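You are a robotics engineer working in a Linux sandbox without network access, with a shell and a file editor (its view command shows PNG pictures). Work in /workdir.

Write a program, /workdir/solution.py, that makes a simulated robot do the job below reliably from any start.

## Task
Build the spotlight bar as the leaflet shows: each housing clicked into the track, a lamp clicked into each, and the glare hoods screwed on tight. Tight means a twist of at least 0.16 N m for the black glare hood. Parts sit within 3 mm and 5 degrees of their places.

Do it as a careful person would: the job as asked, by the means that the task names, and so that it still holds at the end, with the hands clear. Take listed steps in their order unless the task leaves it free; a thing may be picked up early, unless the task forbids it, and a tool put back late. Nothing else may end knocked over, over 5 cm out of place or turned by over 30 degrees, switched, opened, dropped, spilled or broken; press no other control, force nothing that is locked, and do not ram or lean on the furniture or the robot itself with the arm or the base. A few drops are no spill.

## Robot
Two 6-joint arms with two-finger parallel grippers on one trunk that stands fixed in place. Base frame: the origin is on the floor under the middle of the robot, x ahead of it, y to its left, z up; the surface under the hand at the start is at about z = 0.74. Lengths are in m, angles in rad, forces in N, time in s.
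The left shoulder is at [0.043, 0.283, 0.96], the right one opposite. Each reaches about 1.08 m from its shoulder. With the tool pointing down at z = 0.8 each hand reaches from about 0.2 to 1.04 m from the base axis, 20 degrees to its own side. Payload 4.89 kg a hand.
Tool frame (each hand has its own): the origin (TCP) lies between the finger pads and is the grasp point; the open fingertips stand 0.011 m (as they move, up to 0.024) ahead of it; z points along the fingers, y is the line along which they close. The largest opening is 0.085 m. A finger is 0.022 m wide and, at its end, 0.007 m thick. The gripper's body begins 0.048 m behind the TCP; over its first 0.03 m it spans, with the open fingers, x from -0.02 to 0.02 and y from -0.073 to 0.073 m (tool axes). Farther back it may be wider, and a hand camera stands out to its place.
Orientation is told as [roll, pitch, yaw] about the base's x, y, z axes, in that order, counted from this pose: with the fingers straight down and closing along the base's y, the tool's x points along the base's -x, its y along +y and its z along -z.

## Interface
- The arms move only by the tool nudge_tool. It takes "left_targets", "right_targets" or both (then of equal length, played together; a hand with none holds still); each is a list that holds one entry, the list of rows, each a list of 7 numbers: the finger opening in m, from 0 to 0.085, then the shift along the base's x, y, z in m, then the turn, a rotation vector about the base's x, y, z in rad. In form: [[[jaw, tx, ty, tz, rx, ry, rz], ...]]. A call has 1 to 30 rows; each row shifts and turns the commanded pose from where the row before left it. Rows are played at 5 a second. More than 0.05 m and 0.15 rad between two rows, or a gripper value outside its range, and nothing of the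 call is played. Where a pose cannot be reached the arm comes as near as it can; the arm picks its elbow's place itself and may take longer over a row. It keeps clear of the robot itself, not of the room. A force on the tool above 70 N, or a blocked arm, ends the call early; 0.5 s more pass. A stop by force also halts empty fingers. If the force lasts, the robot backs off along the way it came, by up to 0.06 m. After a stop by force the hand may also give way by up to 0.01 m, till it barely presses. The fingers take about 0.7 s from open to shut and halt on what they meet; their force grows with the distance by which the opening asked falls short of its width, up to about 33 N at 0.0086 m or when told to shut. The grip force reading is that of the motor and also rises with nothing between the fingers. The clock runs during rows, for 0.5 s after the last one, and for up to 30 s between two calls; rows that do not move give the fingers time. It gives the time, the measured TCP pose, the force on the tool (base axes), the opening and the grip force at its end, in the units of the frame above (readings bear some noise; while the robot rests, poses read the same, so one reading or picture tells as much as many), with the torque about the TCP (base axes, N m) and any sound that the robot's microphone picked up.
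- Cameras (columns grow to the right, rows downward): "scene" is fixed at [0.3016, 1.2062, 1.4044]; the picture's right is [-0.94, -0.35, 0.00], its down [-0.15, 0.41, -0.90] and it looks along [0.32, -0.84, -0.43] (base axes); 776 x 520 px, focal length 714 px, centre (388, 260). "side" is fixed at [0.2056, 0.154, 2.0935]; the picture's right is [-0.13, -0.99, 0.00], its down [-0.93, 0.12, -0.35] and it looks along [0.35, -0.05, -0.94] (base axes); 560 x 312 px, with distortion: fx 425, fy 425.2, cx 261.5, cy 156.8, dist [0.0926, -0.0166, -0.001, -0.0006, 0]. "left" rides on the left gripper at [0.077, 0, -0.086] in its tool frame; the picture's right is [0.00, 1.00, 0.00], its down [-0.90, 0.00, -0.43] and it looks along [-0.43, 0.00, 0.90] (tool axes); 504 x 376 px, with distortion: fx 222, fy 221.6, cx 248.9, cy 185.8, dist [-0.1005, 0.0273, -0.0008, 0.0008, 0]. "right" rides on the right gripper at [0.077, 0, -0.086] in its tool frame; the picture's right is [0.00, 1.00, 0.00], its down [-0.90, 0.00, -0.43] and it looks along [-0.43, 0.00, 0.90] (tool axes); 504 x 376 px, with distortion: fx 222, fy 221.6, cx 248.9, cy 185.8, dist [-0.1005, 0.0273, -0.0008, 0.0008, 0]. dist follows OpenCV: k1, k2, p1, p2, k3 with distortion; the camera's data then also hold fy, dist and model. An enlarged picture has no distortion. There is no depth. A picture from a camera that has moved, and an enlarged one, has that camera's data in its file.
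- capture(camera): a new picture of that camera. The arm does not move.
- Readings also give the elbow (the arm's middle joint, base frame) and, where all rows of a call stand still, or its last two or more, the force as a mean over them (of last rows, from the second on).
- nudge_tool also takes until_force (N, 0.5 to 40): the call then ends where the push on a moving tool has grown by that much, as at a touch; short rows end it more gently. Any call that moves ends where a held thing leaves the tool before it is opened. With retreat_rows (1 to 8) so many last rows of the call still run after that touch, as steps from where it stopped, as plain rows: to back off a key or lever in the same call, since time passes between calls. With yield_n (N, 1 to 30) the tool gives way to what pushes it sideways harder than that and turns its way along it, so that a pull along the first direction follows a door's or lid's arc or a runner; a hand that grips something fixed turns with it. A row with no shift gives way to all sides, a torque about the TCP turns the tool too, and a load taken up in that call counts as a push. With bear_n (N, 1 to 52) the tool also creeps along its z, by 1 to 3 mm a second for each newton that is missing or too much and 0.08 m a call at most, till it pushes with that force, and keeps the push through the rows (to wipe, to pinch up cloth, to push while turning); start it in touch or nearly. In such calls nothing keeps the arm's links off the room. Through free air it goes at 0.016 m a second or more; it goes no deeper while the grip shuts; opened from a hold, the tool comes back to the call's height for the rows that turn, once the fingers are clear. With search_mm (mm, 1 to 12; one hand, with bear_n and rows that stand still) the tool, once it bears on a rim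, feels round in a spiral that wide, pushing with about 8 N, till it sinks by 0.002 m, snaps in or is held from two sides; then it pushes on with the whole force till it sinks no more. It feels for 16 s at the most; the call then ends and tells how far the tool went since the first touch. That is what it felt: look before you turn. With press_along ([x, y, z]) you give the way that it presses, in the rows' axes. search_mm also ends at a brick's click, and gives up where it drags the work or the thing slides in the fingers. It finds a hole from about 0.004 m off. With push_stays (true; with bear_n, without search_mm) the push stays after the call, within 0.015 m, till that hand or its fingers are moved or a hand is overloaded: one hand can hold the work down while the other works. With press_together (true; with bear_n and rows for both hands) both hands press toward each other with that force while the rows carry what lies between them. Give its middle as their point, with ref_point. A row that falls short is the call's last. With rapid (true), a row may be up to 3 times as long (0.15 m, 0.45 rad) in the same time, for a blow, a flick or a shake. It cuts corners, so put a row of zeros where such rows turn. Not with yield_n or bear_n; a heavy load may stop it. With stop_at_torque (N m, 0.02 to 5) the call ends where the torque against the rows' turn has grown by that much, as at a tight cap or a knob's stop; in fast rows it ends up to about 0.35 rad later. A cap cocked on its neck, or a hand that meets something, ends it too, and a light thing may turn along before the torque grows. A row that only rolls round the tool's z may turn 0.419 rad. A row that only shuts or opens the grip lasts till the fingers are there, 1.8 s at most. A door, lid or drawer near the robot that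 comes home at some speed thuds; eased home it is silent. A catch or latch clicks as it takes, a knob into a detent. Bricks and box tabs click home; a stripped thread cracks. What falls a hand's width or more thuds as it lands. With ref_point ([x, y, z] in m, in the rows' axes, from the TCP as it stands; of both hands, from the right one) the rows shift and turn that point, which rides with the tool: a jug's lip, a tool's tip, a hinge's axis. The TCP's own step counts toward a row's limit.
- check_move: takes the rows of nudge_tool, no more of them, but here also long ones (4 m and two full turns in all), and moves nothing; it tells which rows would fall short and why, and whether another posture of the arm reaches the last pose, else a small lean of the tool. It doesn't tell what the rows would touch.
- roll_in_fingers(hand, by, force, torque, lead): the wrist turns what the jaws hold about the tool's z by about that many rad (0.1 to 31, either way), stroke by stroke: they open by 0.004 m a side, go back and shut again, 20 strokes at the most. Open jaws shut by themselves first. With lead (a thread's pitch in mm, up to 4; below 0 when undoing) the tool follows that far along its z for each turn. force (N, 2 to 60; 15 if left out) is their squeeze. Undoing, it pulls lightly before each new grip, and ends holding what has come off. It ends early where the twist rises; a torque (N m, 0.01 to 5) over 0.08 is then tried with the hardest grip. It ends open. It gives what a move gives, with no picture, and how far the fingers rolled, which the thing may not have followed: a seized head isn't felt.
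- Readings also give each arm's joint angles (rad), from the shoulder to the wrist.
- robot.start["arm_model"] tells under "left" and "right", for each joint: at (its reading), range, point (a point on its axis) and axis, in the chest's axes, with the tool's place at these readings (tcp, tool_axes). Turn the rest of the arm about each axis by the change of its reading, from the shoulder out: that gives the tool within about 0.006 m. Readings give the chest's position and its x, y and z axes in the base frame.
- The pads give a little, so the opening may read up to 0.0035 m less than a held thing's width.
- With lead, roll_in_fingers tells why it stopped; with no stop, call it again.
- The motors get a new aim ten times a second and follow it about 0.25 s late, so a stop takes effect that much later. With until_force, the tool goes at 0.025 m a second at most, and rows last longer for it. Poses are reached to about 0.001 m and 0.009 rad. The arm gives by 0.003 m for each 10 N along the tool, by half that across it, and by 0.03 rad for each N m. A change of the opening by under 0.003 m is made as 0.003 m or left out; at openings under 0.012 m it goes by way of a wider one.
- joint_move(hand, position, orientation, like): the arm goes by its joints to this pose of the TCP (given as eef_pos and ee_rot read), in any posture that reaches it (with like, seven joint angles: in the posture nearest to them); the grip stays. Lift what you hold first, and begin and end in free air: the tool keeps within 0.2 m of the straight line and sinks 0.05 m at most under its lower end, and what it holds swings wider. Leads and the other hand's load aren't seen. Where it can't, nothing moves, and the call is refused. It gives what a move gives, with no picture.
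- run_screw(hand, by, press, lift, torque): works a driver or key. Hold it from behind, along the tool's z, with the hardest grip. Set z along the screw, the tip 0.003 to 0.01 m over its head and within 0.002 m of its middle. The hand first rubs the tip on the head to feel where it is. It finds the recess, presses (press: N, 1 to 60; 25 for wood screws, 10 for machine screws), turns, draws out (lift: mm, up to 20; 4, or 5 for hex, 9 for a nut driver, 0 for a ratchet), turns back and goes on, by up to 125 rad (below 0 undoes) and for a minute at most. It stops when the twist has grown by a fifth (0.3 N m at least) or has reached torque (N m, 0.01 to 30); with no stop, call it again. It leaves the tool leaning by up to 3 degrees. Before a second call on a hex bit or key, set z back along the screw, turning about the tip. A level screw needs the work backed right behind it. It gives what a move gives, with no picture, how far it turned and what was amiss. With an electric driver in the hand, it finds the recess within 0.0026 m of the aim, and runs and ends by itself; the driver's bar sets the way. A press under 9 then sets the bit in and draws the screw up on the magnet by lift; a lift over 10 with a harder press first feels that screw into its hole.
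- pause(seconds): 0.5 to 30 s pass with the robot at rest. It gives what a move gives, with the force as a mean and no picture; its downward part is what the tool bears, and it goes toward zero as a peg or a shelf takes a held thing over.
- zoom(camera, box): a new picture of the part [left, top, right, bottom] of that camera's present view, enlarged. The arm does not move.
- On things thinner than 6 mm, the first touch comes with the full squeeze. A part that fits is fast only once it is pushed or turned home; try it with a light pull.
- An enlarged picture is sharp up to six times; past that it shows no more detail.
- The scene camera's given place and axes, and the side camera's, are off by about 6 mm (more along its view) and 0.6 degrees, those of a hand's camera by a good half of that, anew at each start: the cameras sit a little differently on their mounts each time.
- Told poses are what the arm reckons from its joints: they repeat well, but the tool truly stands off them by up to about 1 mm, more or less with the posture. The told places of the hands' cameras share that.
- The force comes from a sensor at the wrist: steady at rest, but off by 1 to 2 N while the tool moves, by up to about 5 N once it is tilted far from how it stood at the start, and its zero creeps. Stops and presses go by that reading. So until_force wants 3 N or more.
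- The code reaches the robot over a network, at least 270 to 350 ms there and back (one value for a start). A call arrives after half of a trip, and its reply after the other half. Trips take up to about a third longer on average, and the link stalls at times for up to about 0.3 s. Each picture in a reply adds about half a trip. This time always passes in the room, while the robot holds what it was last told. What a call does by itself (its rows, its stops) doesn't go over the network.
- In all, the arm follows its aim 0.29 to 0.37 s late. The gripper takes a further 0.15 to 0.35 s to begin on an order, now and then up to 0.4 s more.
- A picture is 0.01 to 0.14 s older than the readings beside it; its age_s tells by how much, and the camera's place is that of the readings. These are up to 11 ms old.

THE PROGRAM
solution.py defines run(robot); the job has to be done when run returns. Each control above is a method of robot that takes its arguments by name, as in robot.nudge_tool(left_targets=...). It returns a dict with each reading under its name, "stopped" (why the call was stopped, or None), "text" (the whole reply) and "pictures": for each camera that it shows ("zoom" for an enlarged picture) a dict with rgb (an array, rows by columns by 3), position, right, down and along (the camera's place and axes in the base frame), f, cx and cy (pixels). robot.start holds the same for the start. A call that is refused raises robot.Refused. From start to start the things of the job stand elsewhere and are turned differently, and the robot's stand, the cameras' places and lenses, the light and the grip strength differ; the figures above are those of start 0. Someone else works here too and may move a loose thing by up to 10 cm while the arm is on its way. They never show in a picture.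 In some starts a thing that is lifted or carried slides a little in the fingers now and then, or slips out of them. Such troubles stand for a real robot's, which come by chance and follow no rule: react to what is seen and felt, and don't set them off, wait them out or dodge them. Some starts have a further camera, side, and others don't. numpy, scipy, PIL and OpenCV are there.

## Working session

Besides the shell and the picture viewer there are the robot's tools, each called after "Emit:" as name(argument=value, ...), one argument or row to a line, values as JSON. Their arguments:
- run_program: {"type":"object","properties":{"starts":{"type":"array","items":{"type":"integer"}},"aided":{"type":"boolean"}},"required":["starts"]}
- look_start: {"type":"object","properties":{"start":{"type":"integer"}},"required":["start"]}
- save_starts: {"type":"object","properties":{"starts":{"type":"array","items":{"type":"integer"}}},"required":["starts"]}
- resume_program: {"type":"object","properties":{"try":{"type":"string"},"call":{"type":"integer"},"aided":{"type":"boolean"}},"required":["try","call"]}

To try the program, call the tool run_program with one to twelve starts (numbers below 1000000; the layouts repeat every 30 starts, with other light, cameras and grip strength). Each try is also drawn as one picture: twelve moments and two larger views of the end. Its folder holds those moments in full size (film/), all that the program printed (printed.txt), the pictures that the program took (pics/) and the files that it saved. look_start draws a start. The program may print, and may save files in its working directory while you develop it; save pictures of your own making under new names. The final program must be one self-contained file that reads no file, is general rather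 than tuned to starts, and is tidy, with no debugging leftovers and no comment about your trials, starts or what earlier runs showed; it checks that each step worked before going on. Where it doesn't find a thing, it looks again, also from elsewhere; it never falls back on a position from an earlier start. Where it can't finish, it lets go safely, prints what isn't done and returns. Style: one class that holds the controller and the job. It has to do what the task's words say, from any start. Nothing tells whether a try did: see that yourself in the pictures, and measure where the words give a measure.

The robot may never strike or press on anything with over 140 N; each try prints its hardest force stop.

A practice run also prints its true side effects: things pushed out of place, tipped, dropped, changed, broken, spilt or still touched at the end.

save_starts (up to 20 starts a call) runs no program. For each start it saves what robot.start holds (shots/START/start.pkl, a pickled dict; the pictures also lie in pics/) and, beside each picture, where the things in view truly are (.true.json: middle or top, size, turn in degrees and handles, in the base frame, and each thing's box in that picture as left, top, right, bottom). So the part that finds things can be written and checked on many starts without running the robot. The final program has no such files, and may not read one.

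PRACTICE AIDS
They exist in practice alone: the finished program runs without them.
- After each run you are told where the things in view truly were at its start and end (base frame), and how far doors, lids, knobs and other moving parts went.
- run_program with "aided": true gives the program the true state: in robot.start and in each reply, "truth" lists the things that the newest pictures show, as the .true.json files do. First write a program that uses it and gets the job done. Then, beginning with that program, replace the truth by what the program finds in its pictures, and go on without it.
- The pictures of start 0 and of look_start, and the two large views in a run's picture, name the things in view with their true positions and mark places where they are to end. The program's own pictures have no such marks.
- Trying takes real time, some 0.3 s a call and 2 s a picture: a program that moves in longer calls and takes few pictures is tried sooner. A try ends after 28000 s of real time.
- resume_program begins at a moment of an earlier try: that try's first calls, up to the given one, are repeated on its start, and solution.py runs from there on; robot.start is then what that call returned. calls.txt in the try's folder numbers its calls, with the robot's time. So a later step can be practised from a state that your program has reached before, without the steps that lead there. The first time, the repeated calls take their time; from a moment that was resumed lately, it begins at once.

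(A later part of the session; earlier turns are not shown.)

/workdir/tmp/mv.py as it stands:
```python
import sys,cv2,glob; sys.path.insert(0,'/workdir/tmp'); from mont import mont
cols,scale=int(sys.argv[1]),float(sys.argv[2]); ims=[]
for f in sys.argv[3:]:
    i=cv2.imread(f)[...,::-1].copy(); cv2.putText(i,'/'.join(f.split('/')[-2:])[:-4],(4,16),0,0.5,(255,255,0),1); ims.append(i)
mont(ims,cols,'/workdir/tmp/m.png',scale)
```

Emit:
run_program(
  starts=[901,924,903,907,910,913,914,917,920,926,902,919],
)

```text
start 901: the program ran to its end; ended at 970 s after 371 calls; force stops 0; side effects: none; picture: runs/042_start901/film.png
truly, at the start (base frame, m): white lighting track middle [0.72, -0.079, 0.753], turned -85.0 degrees; white spot housing middle [0.591, 0.082, 0.762], turned 35.0 degrees; white spot housing middle [0.927, 0.185, 0.762], turned 21.0 degrees; white spot housing middle [0.807, 0.338, 0.762], turned 135.0 degrees; reflector lamp middle [0.524, -0.401, 0.782], turned -66.0 degrees; reflector lamp middle [0.586, -0.373, 0.782], turned -66.0 degrees; reflector lamp middle [0.648, -0.346, 0.782], turned -66.0 degrees; black glare hood middle [0.834, -0.057, 0.762], turned -160.0 degrees; black glare hood middle [0.56, -0.105, 0.762], turned 98.0 degrees; black glare hood middle [0.502, -0.218, 0.762], turned 14.0 degrees; wooden lamp block middle [0.586, -0.373, 0.757], turned -66.0 degrees
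truly, at the end (base frame, m): white lighting track middle [0.72, -0.079, 0.753], turned -86.0 degrees; white spot housing middle [0.71, 0.046, 0.8], turned 95.0 degrees; white spot housing middle [0.729, -0.203, 0.8], turned 95.0 degrees; white spot housing middle [0.72, -0.079, 0.8], turned 94.0 degrees; reflector lamp middle [0.72, -0.079, 0.844], turned -31.0 degrees; reflector lamp middle [0.71, 0.046, 0.844], turned -32.0 degrees; reflector lamp middle [0.729, -0.203, 0.844], turned -52.0 degrees; black glare hood middle [0.71, 0.046, 0.863], turned 179.0 degrees; black glare hood middle [0.72, -0.079, 0.863], turned 114.0 degrees; black glare hood middle [0.729, -0.203, 0.863], turned 25.0 degrees; wooden lamp block middle [0.586, -0.373, 0.757], turned -66.0 degrees

start 924: the program ran to its end; ended at 996 s after 391 calls; force stops 0; side effects: none; picture: runs/042_start924/film.png
truly, at the start (base frame, m): white lighting track middle [0.683, -0.092, 0.753], turned -179.0 degrees; white spot housing middle [0.715, 0.068, 0.762], turned 137.0 degrees; white spot housing middle [0.732, 0.22, 0.762], turned 31.0 degrees; white spot housing middle [0.794, 0.032, 0.762], turned 56.0 degrees; reflector lamp middle [0.627, -0.402, 0.782], turned -110.0 degrees; reflector lamp middle [0.691, -0.425, 0.782], turned -110.0 degrees; reflector lamp middle [0.755, -0.448, 0.782], turned -110.0 degrees; black glare hood middle [0.544, 0.051, 0.762], turned 111.0 degrees; black glare hood middle [0.425, -0.248, 0.762], turned 134.0 degrees; black glare hood middle [0.582, -0.284, 0.762], turned 49.0 degrees; wooden lamp block middle [0.691, -0.425, 0.757], turned -110.0 degrees
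truly, at the end (base frame, m): white lighting track middle [0.683, -0.091, 0.753], turned -179.0 degrees; white spot housing middle [0.808, -0.089, 0.8], turned 1.0 degrees; white spot housing middle [0.558, -0.094, 0.8], turned 2.0 degrees; white spot housing middle [0.683, -0.091, 0.8], turned 1.0 degrees; reflector lamp middle [0.558, -0.094, 0.844], turned -77.0 degrees; reflector lamp middle [0.808, -0.089, 0.844], turned -100.0 degrees; reflector lamp middle [0.683, -0.091, 0.844], turned -79.0 degrees; black glare hood middle [0.808, -0.089, 0.863], turned 94.0 degrees; black glare hood middle [0.683, -0.091, 0.863], turned 172.0 degrees; black glare hood middle [0.558, -0.094, 0.863], turned 82.0 degrees
Looking again, since the hood isn't where it was.

start 903: the program ran to its end; ended at 1108 s after 414 calls; force stops 0; side effects: none; picture: runs/042_start903/film.png
truly, at the start (base frame, m): white lighting track middle [0.518, -0.156, 0.753], turned 180.0 degrees; white spot housing middle [0.724, 0.122, 0.762], turned 64.0 degrees; white spot housing middle [0.653, 0.299, 0.762], turned 59.0 degrees; white spot housing middle [0.51, 0.189, 0.762], turned -6.0 degrees; reflector lamp middle [0.688, -0.353, 0.782], turned -55.0 degrees; reflector lamp middle [0.743, -0.314, 0.782], turned -55.0 degrees; reflector lamp middle [0.799, -0.275, 0.782], turned -55.0 degrees; black glare hood middle [0.56, -0.044, 0.762], turned 132.0 degrees; black glare hood middle [0.572, -0.4, 0.762], turned -9.0 degrees; black glare hood middle [0.676, -0.026, 0.762], turned 154.0 degrees; wooden lamp block middle [0.743, -0.314, 0.757], turned -55.0 degrees; leaflet middle [0.964, -0.089, 0.873], turned -91.0 degrees
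truly, at the end (base frame, m): white lighting track middle [0.519, -0.156, 0.753], turned 180.0 degrees; white spot housing middle [0.644, -0.156, 0.8], turned -1.0 degrees; white spot housing middle [0.394, -0.155, 0.8], turned 0.0 degrees; white spot housing middle [0.519, -0.156, 0.8], turned 0.0 degrees; reflector lamp middle [0.644, -0.156, 0.844], turned -55.0 degrees; reflector lamp middle [0.394, -0.155, 0.844], turned -25.0 degrees; reflector lamp middle [0.519, -0.156, 0.844], turned -26.0 degrees; black glare hood middle [0.644, -0.156, 0.863], turned 140.0 degrees; black glare hood middle [0.394, -0.155, 0.863], turned 27.0 degrees; black glare hood middle [0.519, -0.156, 0.863], turned 141.0 degrees
Looking again, since the fingers met something on their way to the housing.

start 907: the program ran to its end; ended at 963 s after 379 calls; force stops 0; side effects: none; picture: runs/042_start907/film.png
truly, at the start (base frame, m): white lighting track middle [0.657, -0.144, 0.753], turned -2.0 degrees; white spot housing middle [0.845, -0.005, 0.762], turned -146.0 degrees; white spot housing middle [0.776, 0.11, 0.762], turned 91.0 degrees; white spot housing middle [0.868, 0.256, 0.762], turned -116.0 degrees; reflector lamp middle [0.763, -0.316, 0.782], turned -84.0 degrees; reflector lamp middle [0.831, -0.308, 0.782], turned -84.0 degrees; reflector lamp middle [0.898, -0.301, 0.782], turned -84.0 degrees; black glare hood middle [0.577, 0.145, 0.762], turned 74.0 degrees; black glare hood middle [0.581, -0.007, 0.762], turned 11.0 degrees; black glare hood middle [0.715, 0.007, 0.762], turned -130.0 degrees; wooden lamp block middle [0.831, -0.308, 0.757], turned -84.0 degrees
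truly, at the end (base frame, m): white lighting track middle [0.657, -0.144, 0.753], turned -2.0 degrees; white spot housing middle [0.657, -0.144, 0.8], turned -2.0 degrees; white spot housing middle [0.782, -0.148, 0.8], turned -2.0 degrees; white spot housing middle [0.532, -0.139, 0.8], turned -3.0 degrees; reflector lamp middle [0.782, -0.148, 0.844], turned -86.0 degrees; reflector lamp middle [0.657, -0.144, 0.844], turned -86.0 degrees; reflector lamp middle [0.532, -0.139, 0.844], turned -55.0 degrees; black glare hood middle [0.782, -0.148, 0.863], turned 46.0 degrees; black glare hood middle [0.532, -0.139, 0.863], turned 22.0 degrees; black glare hood middle [0.657, -0.144, 0.863], turned -126.0 degrees

start 910: the program ran to its end; ended at 1030 s after 424 calls; force stops 0; side effects: none; picture: runs/042_start910/film.png
truly, at the start (base frame, m): white lighting track middle [0.86, -0.101, 0.753], turned -99.0 degrees; white spot housing middle [0.48, 0.18, 0.762], turned -124.0 degrees; white spot housing middle [0.686, 0.34, 0.762], turned -41.0 degrees; white spot housing middle [0.937, 0.255, 0.762], turned -37.0 degrees; reflector lamp middle [0.653, -0.398, 0.782], turned -80.0 degrees; reflector lamp middle [0.72, -0.387, 0.782], turned -80.0 degrees; reflector lamp middle [0.787, -0.376, 0.782], turned -80.0 degrees; black glare hood middle [0.665, -0.043, 0.762], turned 80.0 degrees; black glare hood middle [0.72, -0.187, 0.762], turned -173.0 degrees; black glare hood middle [0.583, -0.012, 0.762], turned -3.0 degrees; wooden lamp block middle [0.72, -0.387, 0.757], turned -80.0 degrees
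truly, at the end (base frame, m): white lighting track middle [0.86, -0.101, 0.753], turned -99.0 degrees; white spot housing middle [0.841, -0.225, 0.8], turned 81.0 degrees; white spot housing middle [0.86, -0.101, 0.8], turned 81.0 degrees; white spot housing middle [0.88, 0.022, 0.8], turned 82.0 degrees; reflector lamp middle [0.86, -0.101, 0.844], turned -59.0 degrees; reflector lamp middle [0.88, 0.022, 0.844], turned -59.0 degrees; reflector lamp middle [0.841, -0.225, 0.844], turned -88.0 degrees; black glare hood middle [0.88, 0.022, 0.863], turned 115.0 degrees; black glare hood middle [0.841, -0.225, 0.863], turned -170.0 degrees; black glare hood middle [0.86, -0.101, 0.863], turned -5.0 degrees
Looking again, since the housing has slipped out of the fingers.

start 913: the program ran to its end; ended at 1159 s after 446 calls; force stops 0; side effects: none; picture: runs/042_start913/film.png
truly, at the start (base frame, m): white lighting track middle [0.743, 0.12, 0.753], turned -92.0 degrees; white spot housing middle [0.689, 0.383, 0.762], turned -177.0 degrees; white spot housing middle [0.869, 0.228, 0.762], turned 145.0 degrees; white spot housing middle [0.554, 0.216, 0.762], turned 42.0 degrees; reflector lamp middle [0.716, -0.181, 0.782], turned -98.0 degrees; reflector lamp middle [0.784, -0.191, 0.782], turned -98.0 degrees; reflector lamp middle [0.851, -0.201, 0.782], turned -98.0 degrees; black glare hood middle [0.677, 0.473, 0.762], turned -174.0 degrees; black glare hood middle [0.562, 0.105, 0.762], turned 14.0 degrees; black glare hood middle [0.49, 0.355, 0.762], turned 106.0 degrees; wooden lamp block middle [0.784, -0.191, 0.757], turned -98.0 degrees
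truly, at the end (base frame, m): white lighting track middle [0.743, 0.121, 0.753], turned -92.0 degrees; white spot housing middle [0.743, 0.121, 0.8], turned 87.0 degrees; white spot housing middle [0.738, -0.004, 0.8], turned 87.0 degrees; white spot housing middle [0.749, 0.245, 0.8], turned 88.0 degrees; reflector lamp middle [0.749, 0.245, 0.844], turned -71.0 degrees; reflector lamp middle [0.738, -0.004, 0.844], turned -71.0 degrees; reflector lamp middle [0.743, 0.121, 0.844], turned -73.0 degrees; black glare hood middle [0.749, 0.245, 0.863], turned -178.0 degrees; black glare hood middle [0.738, -0.004, 0.863], turned 16.0 degrees; black glare hood middle [0.743, 0.121, 0.863], turned 142.0 degrees
Looking again, since the fingers didn't get the housing.
Looking again, since the housing has slipped out of the fingers.
Looking again, since the housing has slipped out of the fingers.

start 914: the program ran to its end; ended at 998 s after 390 calls; force stops 0; side effects: none; picture: runs/042_start914/film.png
truly, at the start (base frame, m): white lighting track middle [0.826, 0.091, 0.753], turned -94.0 degrees; white spot housing middle [0.49, 0.148, 0.762], turned 27.0 degrees; white spot housing middle [0.7, 0.281, 0.762], turned -179.0 degrees; white spot housing middle [0.701, 0.155, 0.762], turned 8.0 degrees; reflector lamp middle [0.668, -0.25, 0.782], turned -114.0 degrees; reflector lamp middle [0.73, -0.278, 0.782], turned -114.0 degrees; reflector lamp middle [0.792, -0.306, 0.782], turned -114.0 degrees; black glare hood middle [0.442, 0.313, 0.762], turned 4.0 degrees; black glare hood middle [0.407, -0.046, 0.762], turned 158.0 degrees; black glare hood middle [0.686, -0.037, 0.762], turned 38.0 degrees; wooden lamp block middle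 [0.73, -0.278, 0.757], turned -114.0 degrees
truly, at the end (base frame, m): white lighting track middle [0.825, 0.092, 0.753], turned -94.0 degrees; white spot housing middle [0.833, 0.217, 0.8], turned 86.0 degrees; white spot housing middle [0.825, 0.092, 0.8], turned 86.0 degrees; white spot housing middle [0.816, -0.033, 0.8], turned 86.0 degrees; reflector lamp middle [0.833, 0.217, 0.844], turned -87.0 degrees; reflector lamp middle [0.816, -0.033, 0.844], turned -88.0 degrees; reflector lamp middle [0.825, 0.092, 0.844], turned -89.0 degrees; black glare hood middle [0.816, -0.033, 0.863], turned -70.0 degrees; black glare hood middle [0.825, 0.092, 0.863], turned -160.0 degrees; black glare hood middle [0.833, 0.217, 0.863], turned 73.0 degrees
Looking again, since the housing isn't where it was.

start 917: the program ran to its end; ended at 980 s after 379 calls; force stops 0; side effects: none; picture: runs/042_start917/film.png
truly, at the start (base frame, m): white lighting track middle [0.529, -0.154, 0.753], turned -1.0 degrees; white spot housing middle [0.58, 0.189, 0.762], turned -127.0 degrees; white spot housing middle [0.816, 0.241, 0.762], turned 107.0 degrees; white spot housing middle [0.628, 0.009, 0.762], turned -82.0 degrees; reflector lamp middle [0.558, -0.314, 0.782], turned -96.0 degrees; reflector lamp middle [0.626, -0.322, 0.782], turned -96.0 degrees; reflector lamp middle [0.694, -0.329, 0.782], turned -96.0 degrees; black glare hood middle [0.502, 0.087, 0.762], turned -90.0 degrees; black glare hood middle [0.685, 0.318, 0.762], turned 67.0 degrees; black glare hood middle [0.811, 0.024, 0.762], turned -31.0 degrees; wooden lamp block middle [0.626, -0.322, 0.757], turned -96.0 degrees; leaflet middle [0.959, -0.025, 0.873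], turned -90.0 degrees
truly, at the end (base frame, m): white lighting track middle [0.529, -0.154, 0.753], turned -1.0 degrees; white spot housing middle [0.529, -0.154, 0.8], turned 179.0 degrees; white spot housing middle [0.654, -0.157, 0.8], turned -1.0 degrees; white spot housing middle [0.404, -0.151, 0.8], turned -1.0 degrees; reflector lamp middle [0.654, -0.157, 0.844], turned -98.0 degrees; reflector lamp middle [0.529, -0.154, 0.844], turned -67.0 degrees; reflector lamp middle [0.404, -0.151, 0.844], turned -68.0 degrees; black glare hood middle [0.654, -0.157, 0.863], turned -92.0 degrees; black glare hood middle [0.529, -0.154, 0.863], turned 49.0 degrees; black glare hood middle [0.404, -0.151, 0.863], turned -48.0 degrees

start 920: the program ran to its end; ended at 1103 s after 422 calls; force stops 0; side effects: none; picture: runs/042_start920/film.png
truly, at the start (base frame, m): white lighting track middle [0.666, -0.109, 0.753], turned -91.0 degrees; white spot housing middle [0.498, -0.007, 0.762], turned 48.0 degrees; white spot housing middle [0.799, -0.155, 0.762], turned 108.0 degrees; white spot housing middle [0.785, 0.037, 0.762], turned -120.0 degrees; reflector lamp middle [0.7, -0.363, 0.782], turned -95.0 degrees; reflector lamp middle [0.768, -0.369, 0.782], turned -95.0 degrees; reflector lamp middle [0.835, -0.375, 0.782], turned -95.0 degrees; black glare hood middle [0.732, 0.148, 0.762], turned 108.0 degrees; black glare hood middle [0.542, 0.221, 0.762], turned 8.0 degrees; black glare hood middle [0.776, -0.272, 0.762], turned 169.0 degrees; wooden lamp block middle [0.768, -0.369, 0.757], turned -95.0 degrees
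truly, at the end (base frame, m): white lighting track middle [0.666, -0.109, 0.753], turned -91.0 degrees; white spot housing middle [0.668, 0.016, 0.8], turned 89.0 degrees; white spot housing middle [0.666, -0.109, 0.8], turned 89.0 degrees; white spot housing middle [0.664, -0.234, 0.8], turned 89.0 degrees; reflector lamp middle [0.666, -0.109, 0.844], turned -66.0 degrees; reflector lamp middle [0.664, -0.234, 0.844], turned -96.0 degrees; reflector lamp middle [0.668, 0.016, 0.844], turned -66.0 degrees; black glare hood middle [0.666, -0.109, 0.863], turned 90.0 degrees; black glare hood middle [0.668, 0.016, 0.863], turned -15.0 degrees; black glare hood middle [0.664, -0.234, 0.863], turned 169.0 degrees
Looking again, since the housing isn't where it was.
Looking again, since the housing has slipped out of the fingers.

start 926: the program ran to its end; ended at 1115 s after 436 calls; force stops 0; side effects: none; picture: runs/042_start926/film.png
truly, at the start (base frame, m): white lighting track middle [0.762, 0.038, 0.753], turned -88.0 degrees; white spot housing middle [0.801, 0.507, 0.762], turned -22.0 degrees; white spot housing middle [0.521, 0.309, 0.762], turned -146.0 degrees; white spot housing middle [0.968, 0.403, 0.762], turned 69.0 degrees; reflector lamp middle [0.648, -0.274, 0.782], turned -78.0 degrees; reflector lamp middle [0.715, -0.26, 0.782], turned -78.0 degrees; reflector lamp middle [0.781, -0.245, 0.782], turned -78.0 degrees; black glare hood middle [0.566, -0.02, 0.762], turned 121.0 degrees; black glare hood middle [0.639, 0.177, 0.762], turned -136.0 degrees; black glare hood middle [0.881, 0.134, 0.762], turned -144.0 degrees; wooden lamp block middle [0.715, -0.26, 0.757], turned -78.0 degrees
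truly, at the end (base frame, m): white lighting track middle [0.762, 0.038, 0.753], turned -88.0 degrees; white spot housing middle [0.762, 0.038, 0.8], turned 92.0 degrees; white spot housing middle [0.758, 0.163, 0.8], turned 93.0 degrees; white spot housing middle [0.767, -0.087, 0.8], turned 92.0 degrees; reflector lamp middle [0.762, 0.038, 0.844], turned -46.0 degrees; reflector lamp middle [0.767, -0.087, 0.844], turned -76.0 degrees; reflector lamp middle [0.758, 0.163, 0.844], turned -47.0 degrees; black glare hood middle [0.767, -0.087, 0.863], turned 133.0 degrees; black glare hood middle [0.762, 0.038, 0.863], turned -148.0 degrees; black glare hood middle [0.758, 0.163, 0.863], turned -94.0 degrees
Looking again, since the housing isn't where it was.
Looking again, since the housing has slipped out of the fingers.

start 902: the program ran to its end; ended at 975 s after 376 calls; force stops 0; side effects: none; picture: runs/042_start902/film.png
truly, at the start (base frame, m): white lighting track middle [0.771, 0.018, 0.753], turned -89.0 degrees; white spot housing middle [0.435, 0.209, 0.762], turned -11.0 degrees; white spot housing middle [0.657, 0.297, 0.762], turned -170.0 degrees; white spot housing middle [0.619, 0.06, 0.762], turned -37.0 degrees; reflector lamp middle [0.506, -0.267, 0.782], turned -93.0 degrees; reflector lamp middle [0.574, -0.27, 0.782], turned -93.0 degrees; reflector lamp middle [0.642, -0.274, 0.782], turned -93.0 degrees; black glare hood middle [0.646, -0.101, 0.762], turned -163.0 degrees; black glare hood middle [0.481, 0.045, 0.762], turned -13.0 degrees; black glare hood middle [0.771, -0.322, 0.762], turned -42.0 degrees; wooden lamp block middle [0.574, -0.27, 0.757], turned -93.0 degrees
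truly, at the end (base frame, m): white lighting track middle [0.771, 0.019, 0.753], turned -89.0 degrees; white spot housing middle [0.77, 0.144, 0.8], turned 91.0 degrees; white spot housing middle [0.771, 0.019, 0.8], turned 90.0 degrees; white spot housing middle [0.773, -0.106, 0.8], turned 91.0 degrees; reflector lamp middle [0.771, 0.019, 0.844], turned -62.0 degrees; reflector lamp middle [0.773, -0.106, 0.844], turned -94.0 degrees; reflector lamp middle [0.77, 0.144, 0.844], turned -61.0 degrees; black glare hood middle [0.77, 0.144, 0.863], turned -111.0 degrees; black glare hood middle [0.771, 0.019, 0.863], turned -9.0 degrees; black glare hood middle [0.773, -0.106, 0.863], turned -32.0 degrees

start 919: the program ran to its end; ended at 907 s after 365 calls; force stops 0; side effects: none; picture: runs/042_start919/film.png
truly, at the start (base frame, m): white lighting track middle [0.681, -0.052, 0.753], turned -89.0 degrees; white spot housing middle [0.82, 0.038, 0.762], turned 168.0 degrees; white spot housing middle [0.854, 0.352, 0.762], turned -40.0 degrees; white spot housing middle [0.831, 0.18, 0.762], turned -148.0 degrees; reflector lamp middle [0.657, -0.377, 0.782], turned -77.0 degrees; reflector lamp middle [0.724, -0.362, 0.782], turned -77.0 degrees; reflector lamp middle [0.79, -0.347, 0.782], turned -77.0 degrees; black glare hood middle [0.613, 0.244, 0.762], turned 77.0 degrees; black glare hood middle [0.568, 0.145, 0.762], turned -127.0 degrees; black glare hood middle [0.499, -0.07, 0.762], turned 155.0 degrees; wooden lamp block middle [0.724, -0.362, 0.757], turned -77.0 degrees
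truly, at the end (base frame, m): white lighting track middle [0.681, -0.052, 0.753], turned -89.0 degrees; white spot housing middle [0.681, -0.052, 0.8], turned 90.0 degrees; white spot housing middle [0.682, -0.177, 0.8], turned 91.0 degrees; white spot housing middle [0.68, 0.073, 0.8], turned 91.0 degrees; reflector lamp middle [0.681, -0.052, 0.844], turned -47.0 degrees; reflector lamp middle [0.682, -0.177, 0.844], turned -77.0 degrees; reflector lamp middle [0.68, 0.073, 0.844], turned -47.0 degrees; black glare hood middle [0.681, -0.052, 0.863], turned 57.0 degrees; black glare hood middle [0.68, 0.073, 0.863], turned -113.0 degrees; black glare hood middle [0.682, -0.177, 0.863], turned 137.0 degrees
```

```bash
cd /workdir; cat tmp/cl.py | head -60; for d in runs/0{32,35,37,42}_start*; do n=${d##*start}; c=$(grep -c slipped $d/printed.txt); [ $c -gt 0 ] && echo "$d layout $((n%30)) slips $c"; done; head -5 runs/042_start903/calls.txt; ls runs/042_start903
```

```text
# replay of a clean run's pictures: tool poses rebuilt from the told camera poses
exec(open('/workdir/tmp/off.py').read())
def fresh(n):
    st=pickle.load(open(f'/workdir/shots/{n}/start.pkl','rb'))
    return Off(SimpleNamespace(start=st,n=0))
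def pics(S,r,lo,hi):
    out=[]
    for f in sorted(glob.glob(rundir(r)+'/pics/*.png'),key=lambda f:int(os.path.basename(f).split('_')[0])):
        n,hand=os.path.basename(f)[:-4].split('_')
        if lo<=int(n)<=hi and hand in HANDS:
            p=json.load(open(f[:-3]+'json')); p['rgb']=cv2.imread(f)[...,::-1].copy()
            v=S.view(hand,p); R=Rotation.from_matrix(np.transpose([p['right'],p['down'],p['along']])).as_matrix()
            v.tool=frame(p['position'],R)@inverse(S.mount[hand]); v.name=int(n); out.append(v)
    return out
runs/032_start602 layout 2 slips 1
runs/032_start609 layout 9 slips 1
runs/035_start734 layout 14 slips 1
runs/035_start738 layout 18 slips 1
runs/035_start740 layout 20 slips 1
runs/037_start748 layout 28 slips 4
runs/037_start750 layout 0 slips 1
runs/037_start751 layout 1 slips 1
runs/042_start910 layout 10 slips 1
runs/042_start913 layout 13 slips 2
runs/042_start920 layout 20 slips 1
runs/042_start926 layout 26 slips 1
1 2.5 s nudge_tool
2 6.3 s nudge_tool
3 6.6 s capture
4 9.9 s nudge_tool
5 10.3 s capture
calls.txt
film
film.png
pics
printed.txt
solution.py
```

View /workdir/runs/042_start903/film.png

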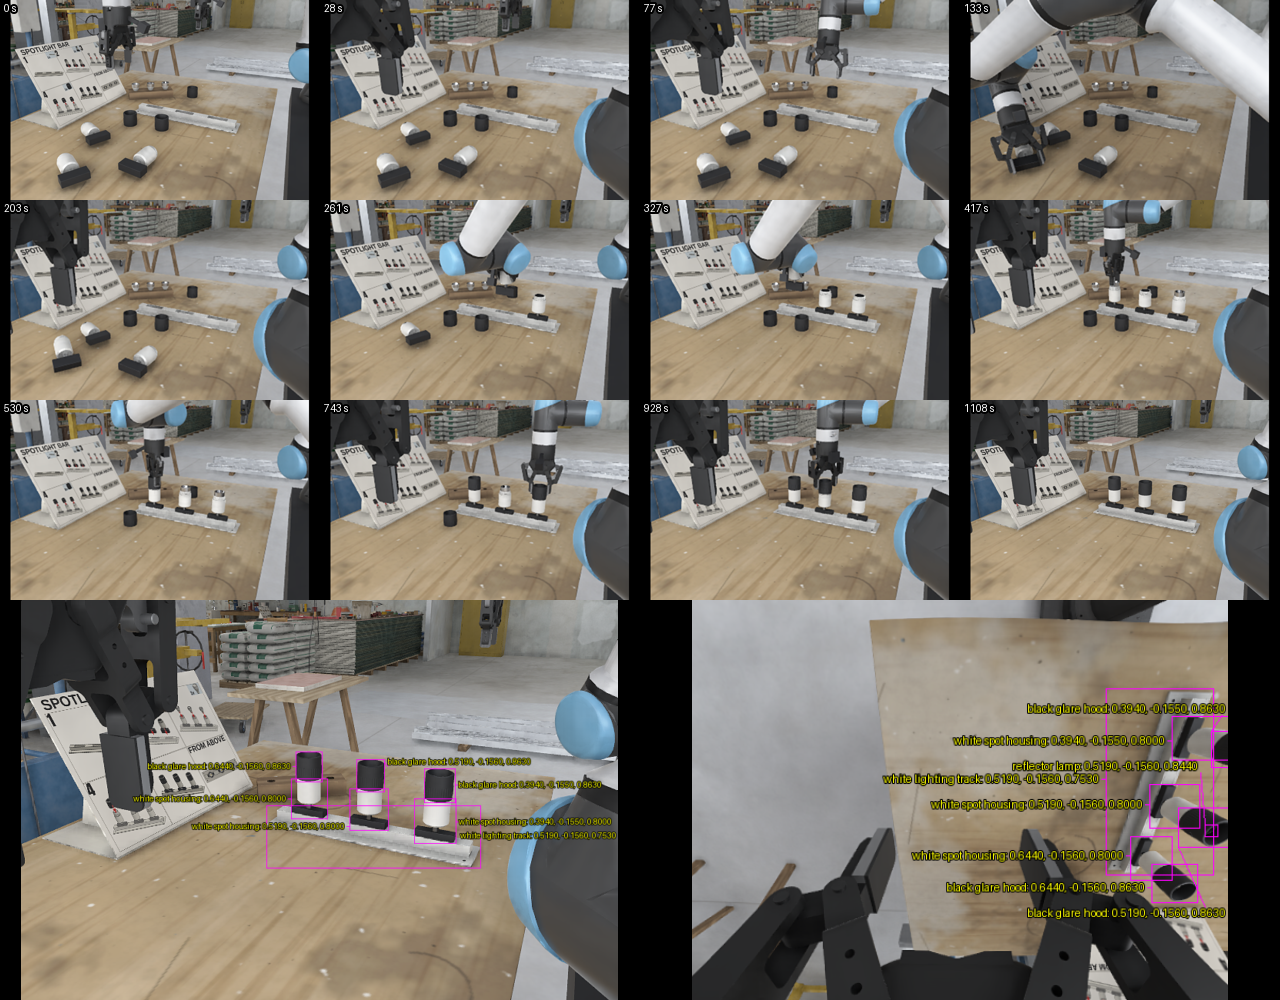

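```bash
cd /workdir; sed -n 36,48p runs/042_start903/calls.txt | tr '\n' ';'; ls runs/042_start903/pics/*.png | sed -n 22,32p | xargs -n1 basename | tr '\n' ' '; ls runs/042_start903/film; python3 - <<'E'
import cv2,glob,numpy as np
fs=sorted(glob.glob('/workdir/runs/042_start903/film/*.png'))[2:5]
ims=[cv2.imread(f) for f in fs]; h,w=ims[0].shape[:2]; print(h,w)
ims=[cv2.resize(i[int(h*.45):,:int(w*.6)],None,fx=1.2,fy=1.2) for i in ims]
cv2.imwrite('/workdir/tmp/m.png',np.hstack(ims))
E
```

```text
36 103.7 s nudge_tool;37 104.0 s capture;38 110.8 s nudge_tool;39 111.2 s capture;40 124.2 s nudge_tool;41 124.5 s capture;42 127.2 s nudge_tool;43 128.8 s nudge_tool;44 132.8 s nudge_tool;45 135.0 s nudge_tool;46 139.0 s nudge_tool;47 139.4 s capture;48 142.6 s nudge_tool;051_left.png 054_left.png 061_left.png 064_left.png 066_left.png 068_left.png 072_right.png 075_right.png 077_right.png 079_right.png 083_left.png 00_0s.png
01_28s.png
02_77s.png
03_133s.png
04_203s.png
05_261s.png
06_327s.png
07_417s.png
08_530s.png
09_743s.png
10_928s.png
11_1108s.png
400 640
```

View /workdir/tmp/m.png

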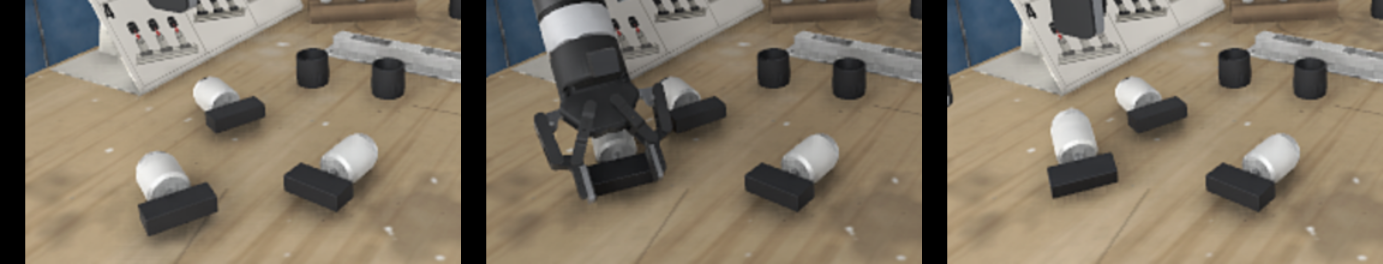

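```bash
cd /workdir; ls runs/042_start903/pics/*.png | xargs -n1 basename | tr '\n' ' ' | cut -c1-500; python3 tmp/mv.py 2 1.3 runs/042_start903/pics/041_left.png runs/042_start903/pics/043_left.png
```

```text
000_left.png 000_right.png 000_scene.png 000_side.png 004_left.png 006_left.png 009_left.png 011_left.png 015_right.png 018_right.png 020_right.png 023_right.png 026_right.png 028_right.png 031_right.png 033_right.png 036_right.png 041_left.png 043_left.png 046_left.png 048_left.png 051_left.png 054_left.png 061_left.png 064_left.png 066_left.png 068_left.png 072_right.png 075_right.png 077_right.png 079_right.png 083_left.png 090_zoom.png 091_left.png 092_zoom.png 101_left.png 108_zoom.png 109_
```

View /workdir/tmp/m.png

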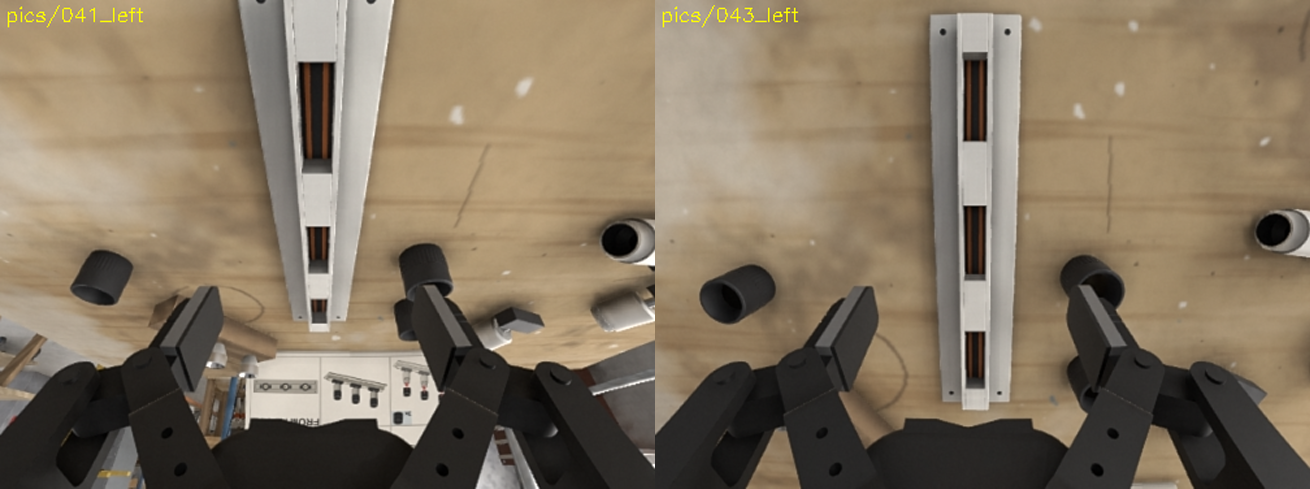

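```bash
cd /workdir; python3 tmp/mv.py 2 1.3 runs/042_start903/pics/054_left.png runs/042_start903/pics/083_left.png
```

```text
(no output)
```

View /workdir/tmp/m.png

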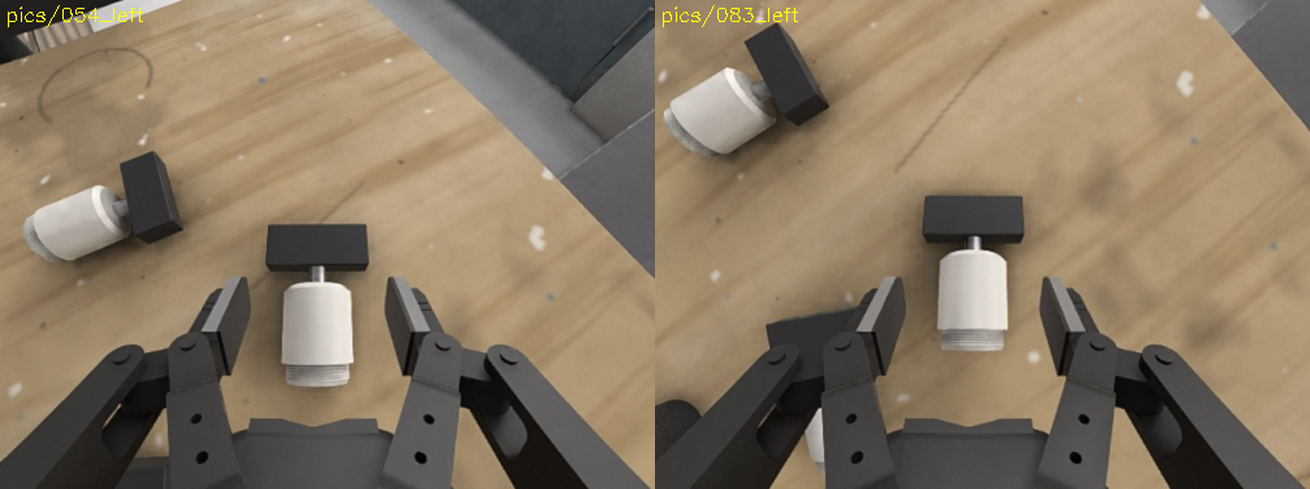

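```bash
cd /workdir; cmp solution.py runs/042_start903/solution.py && echo "solution.py is the tested clean build"
```

```text
solution.py is the tested clean build
```

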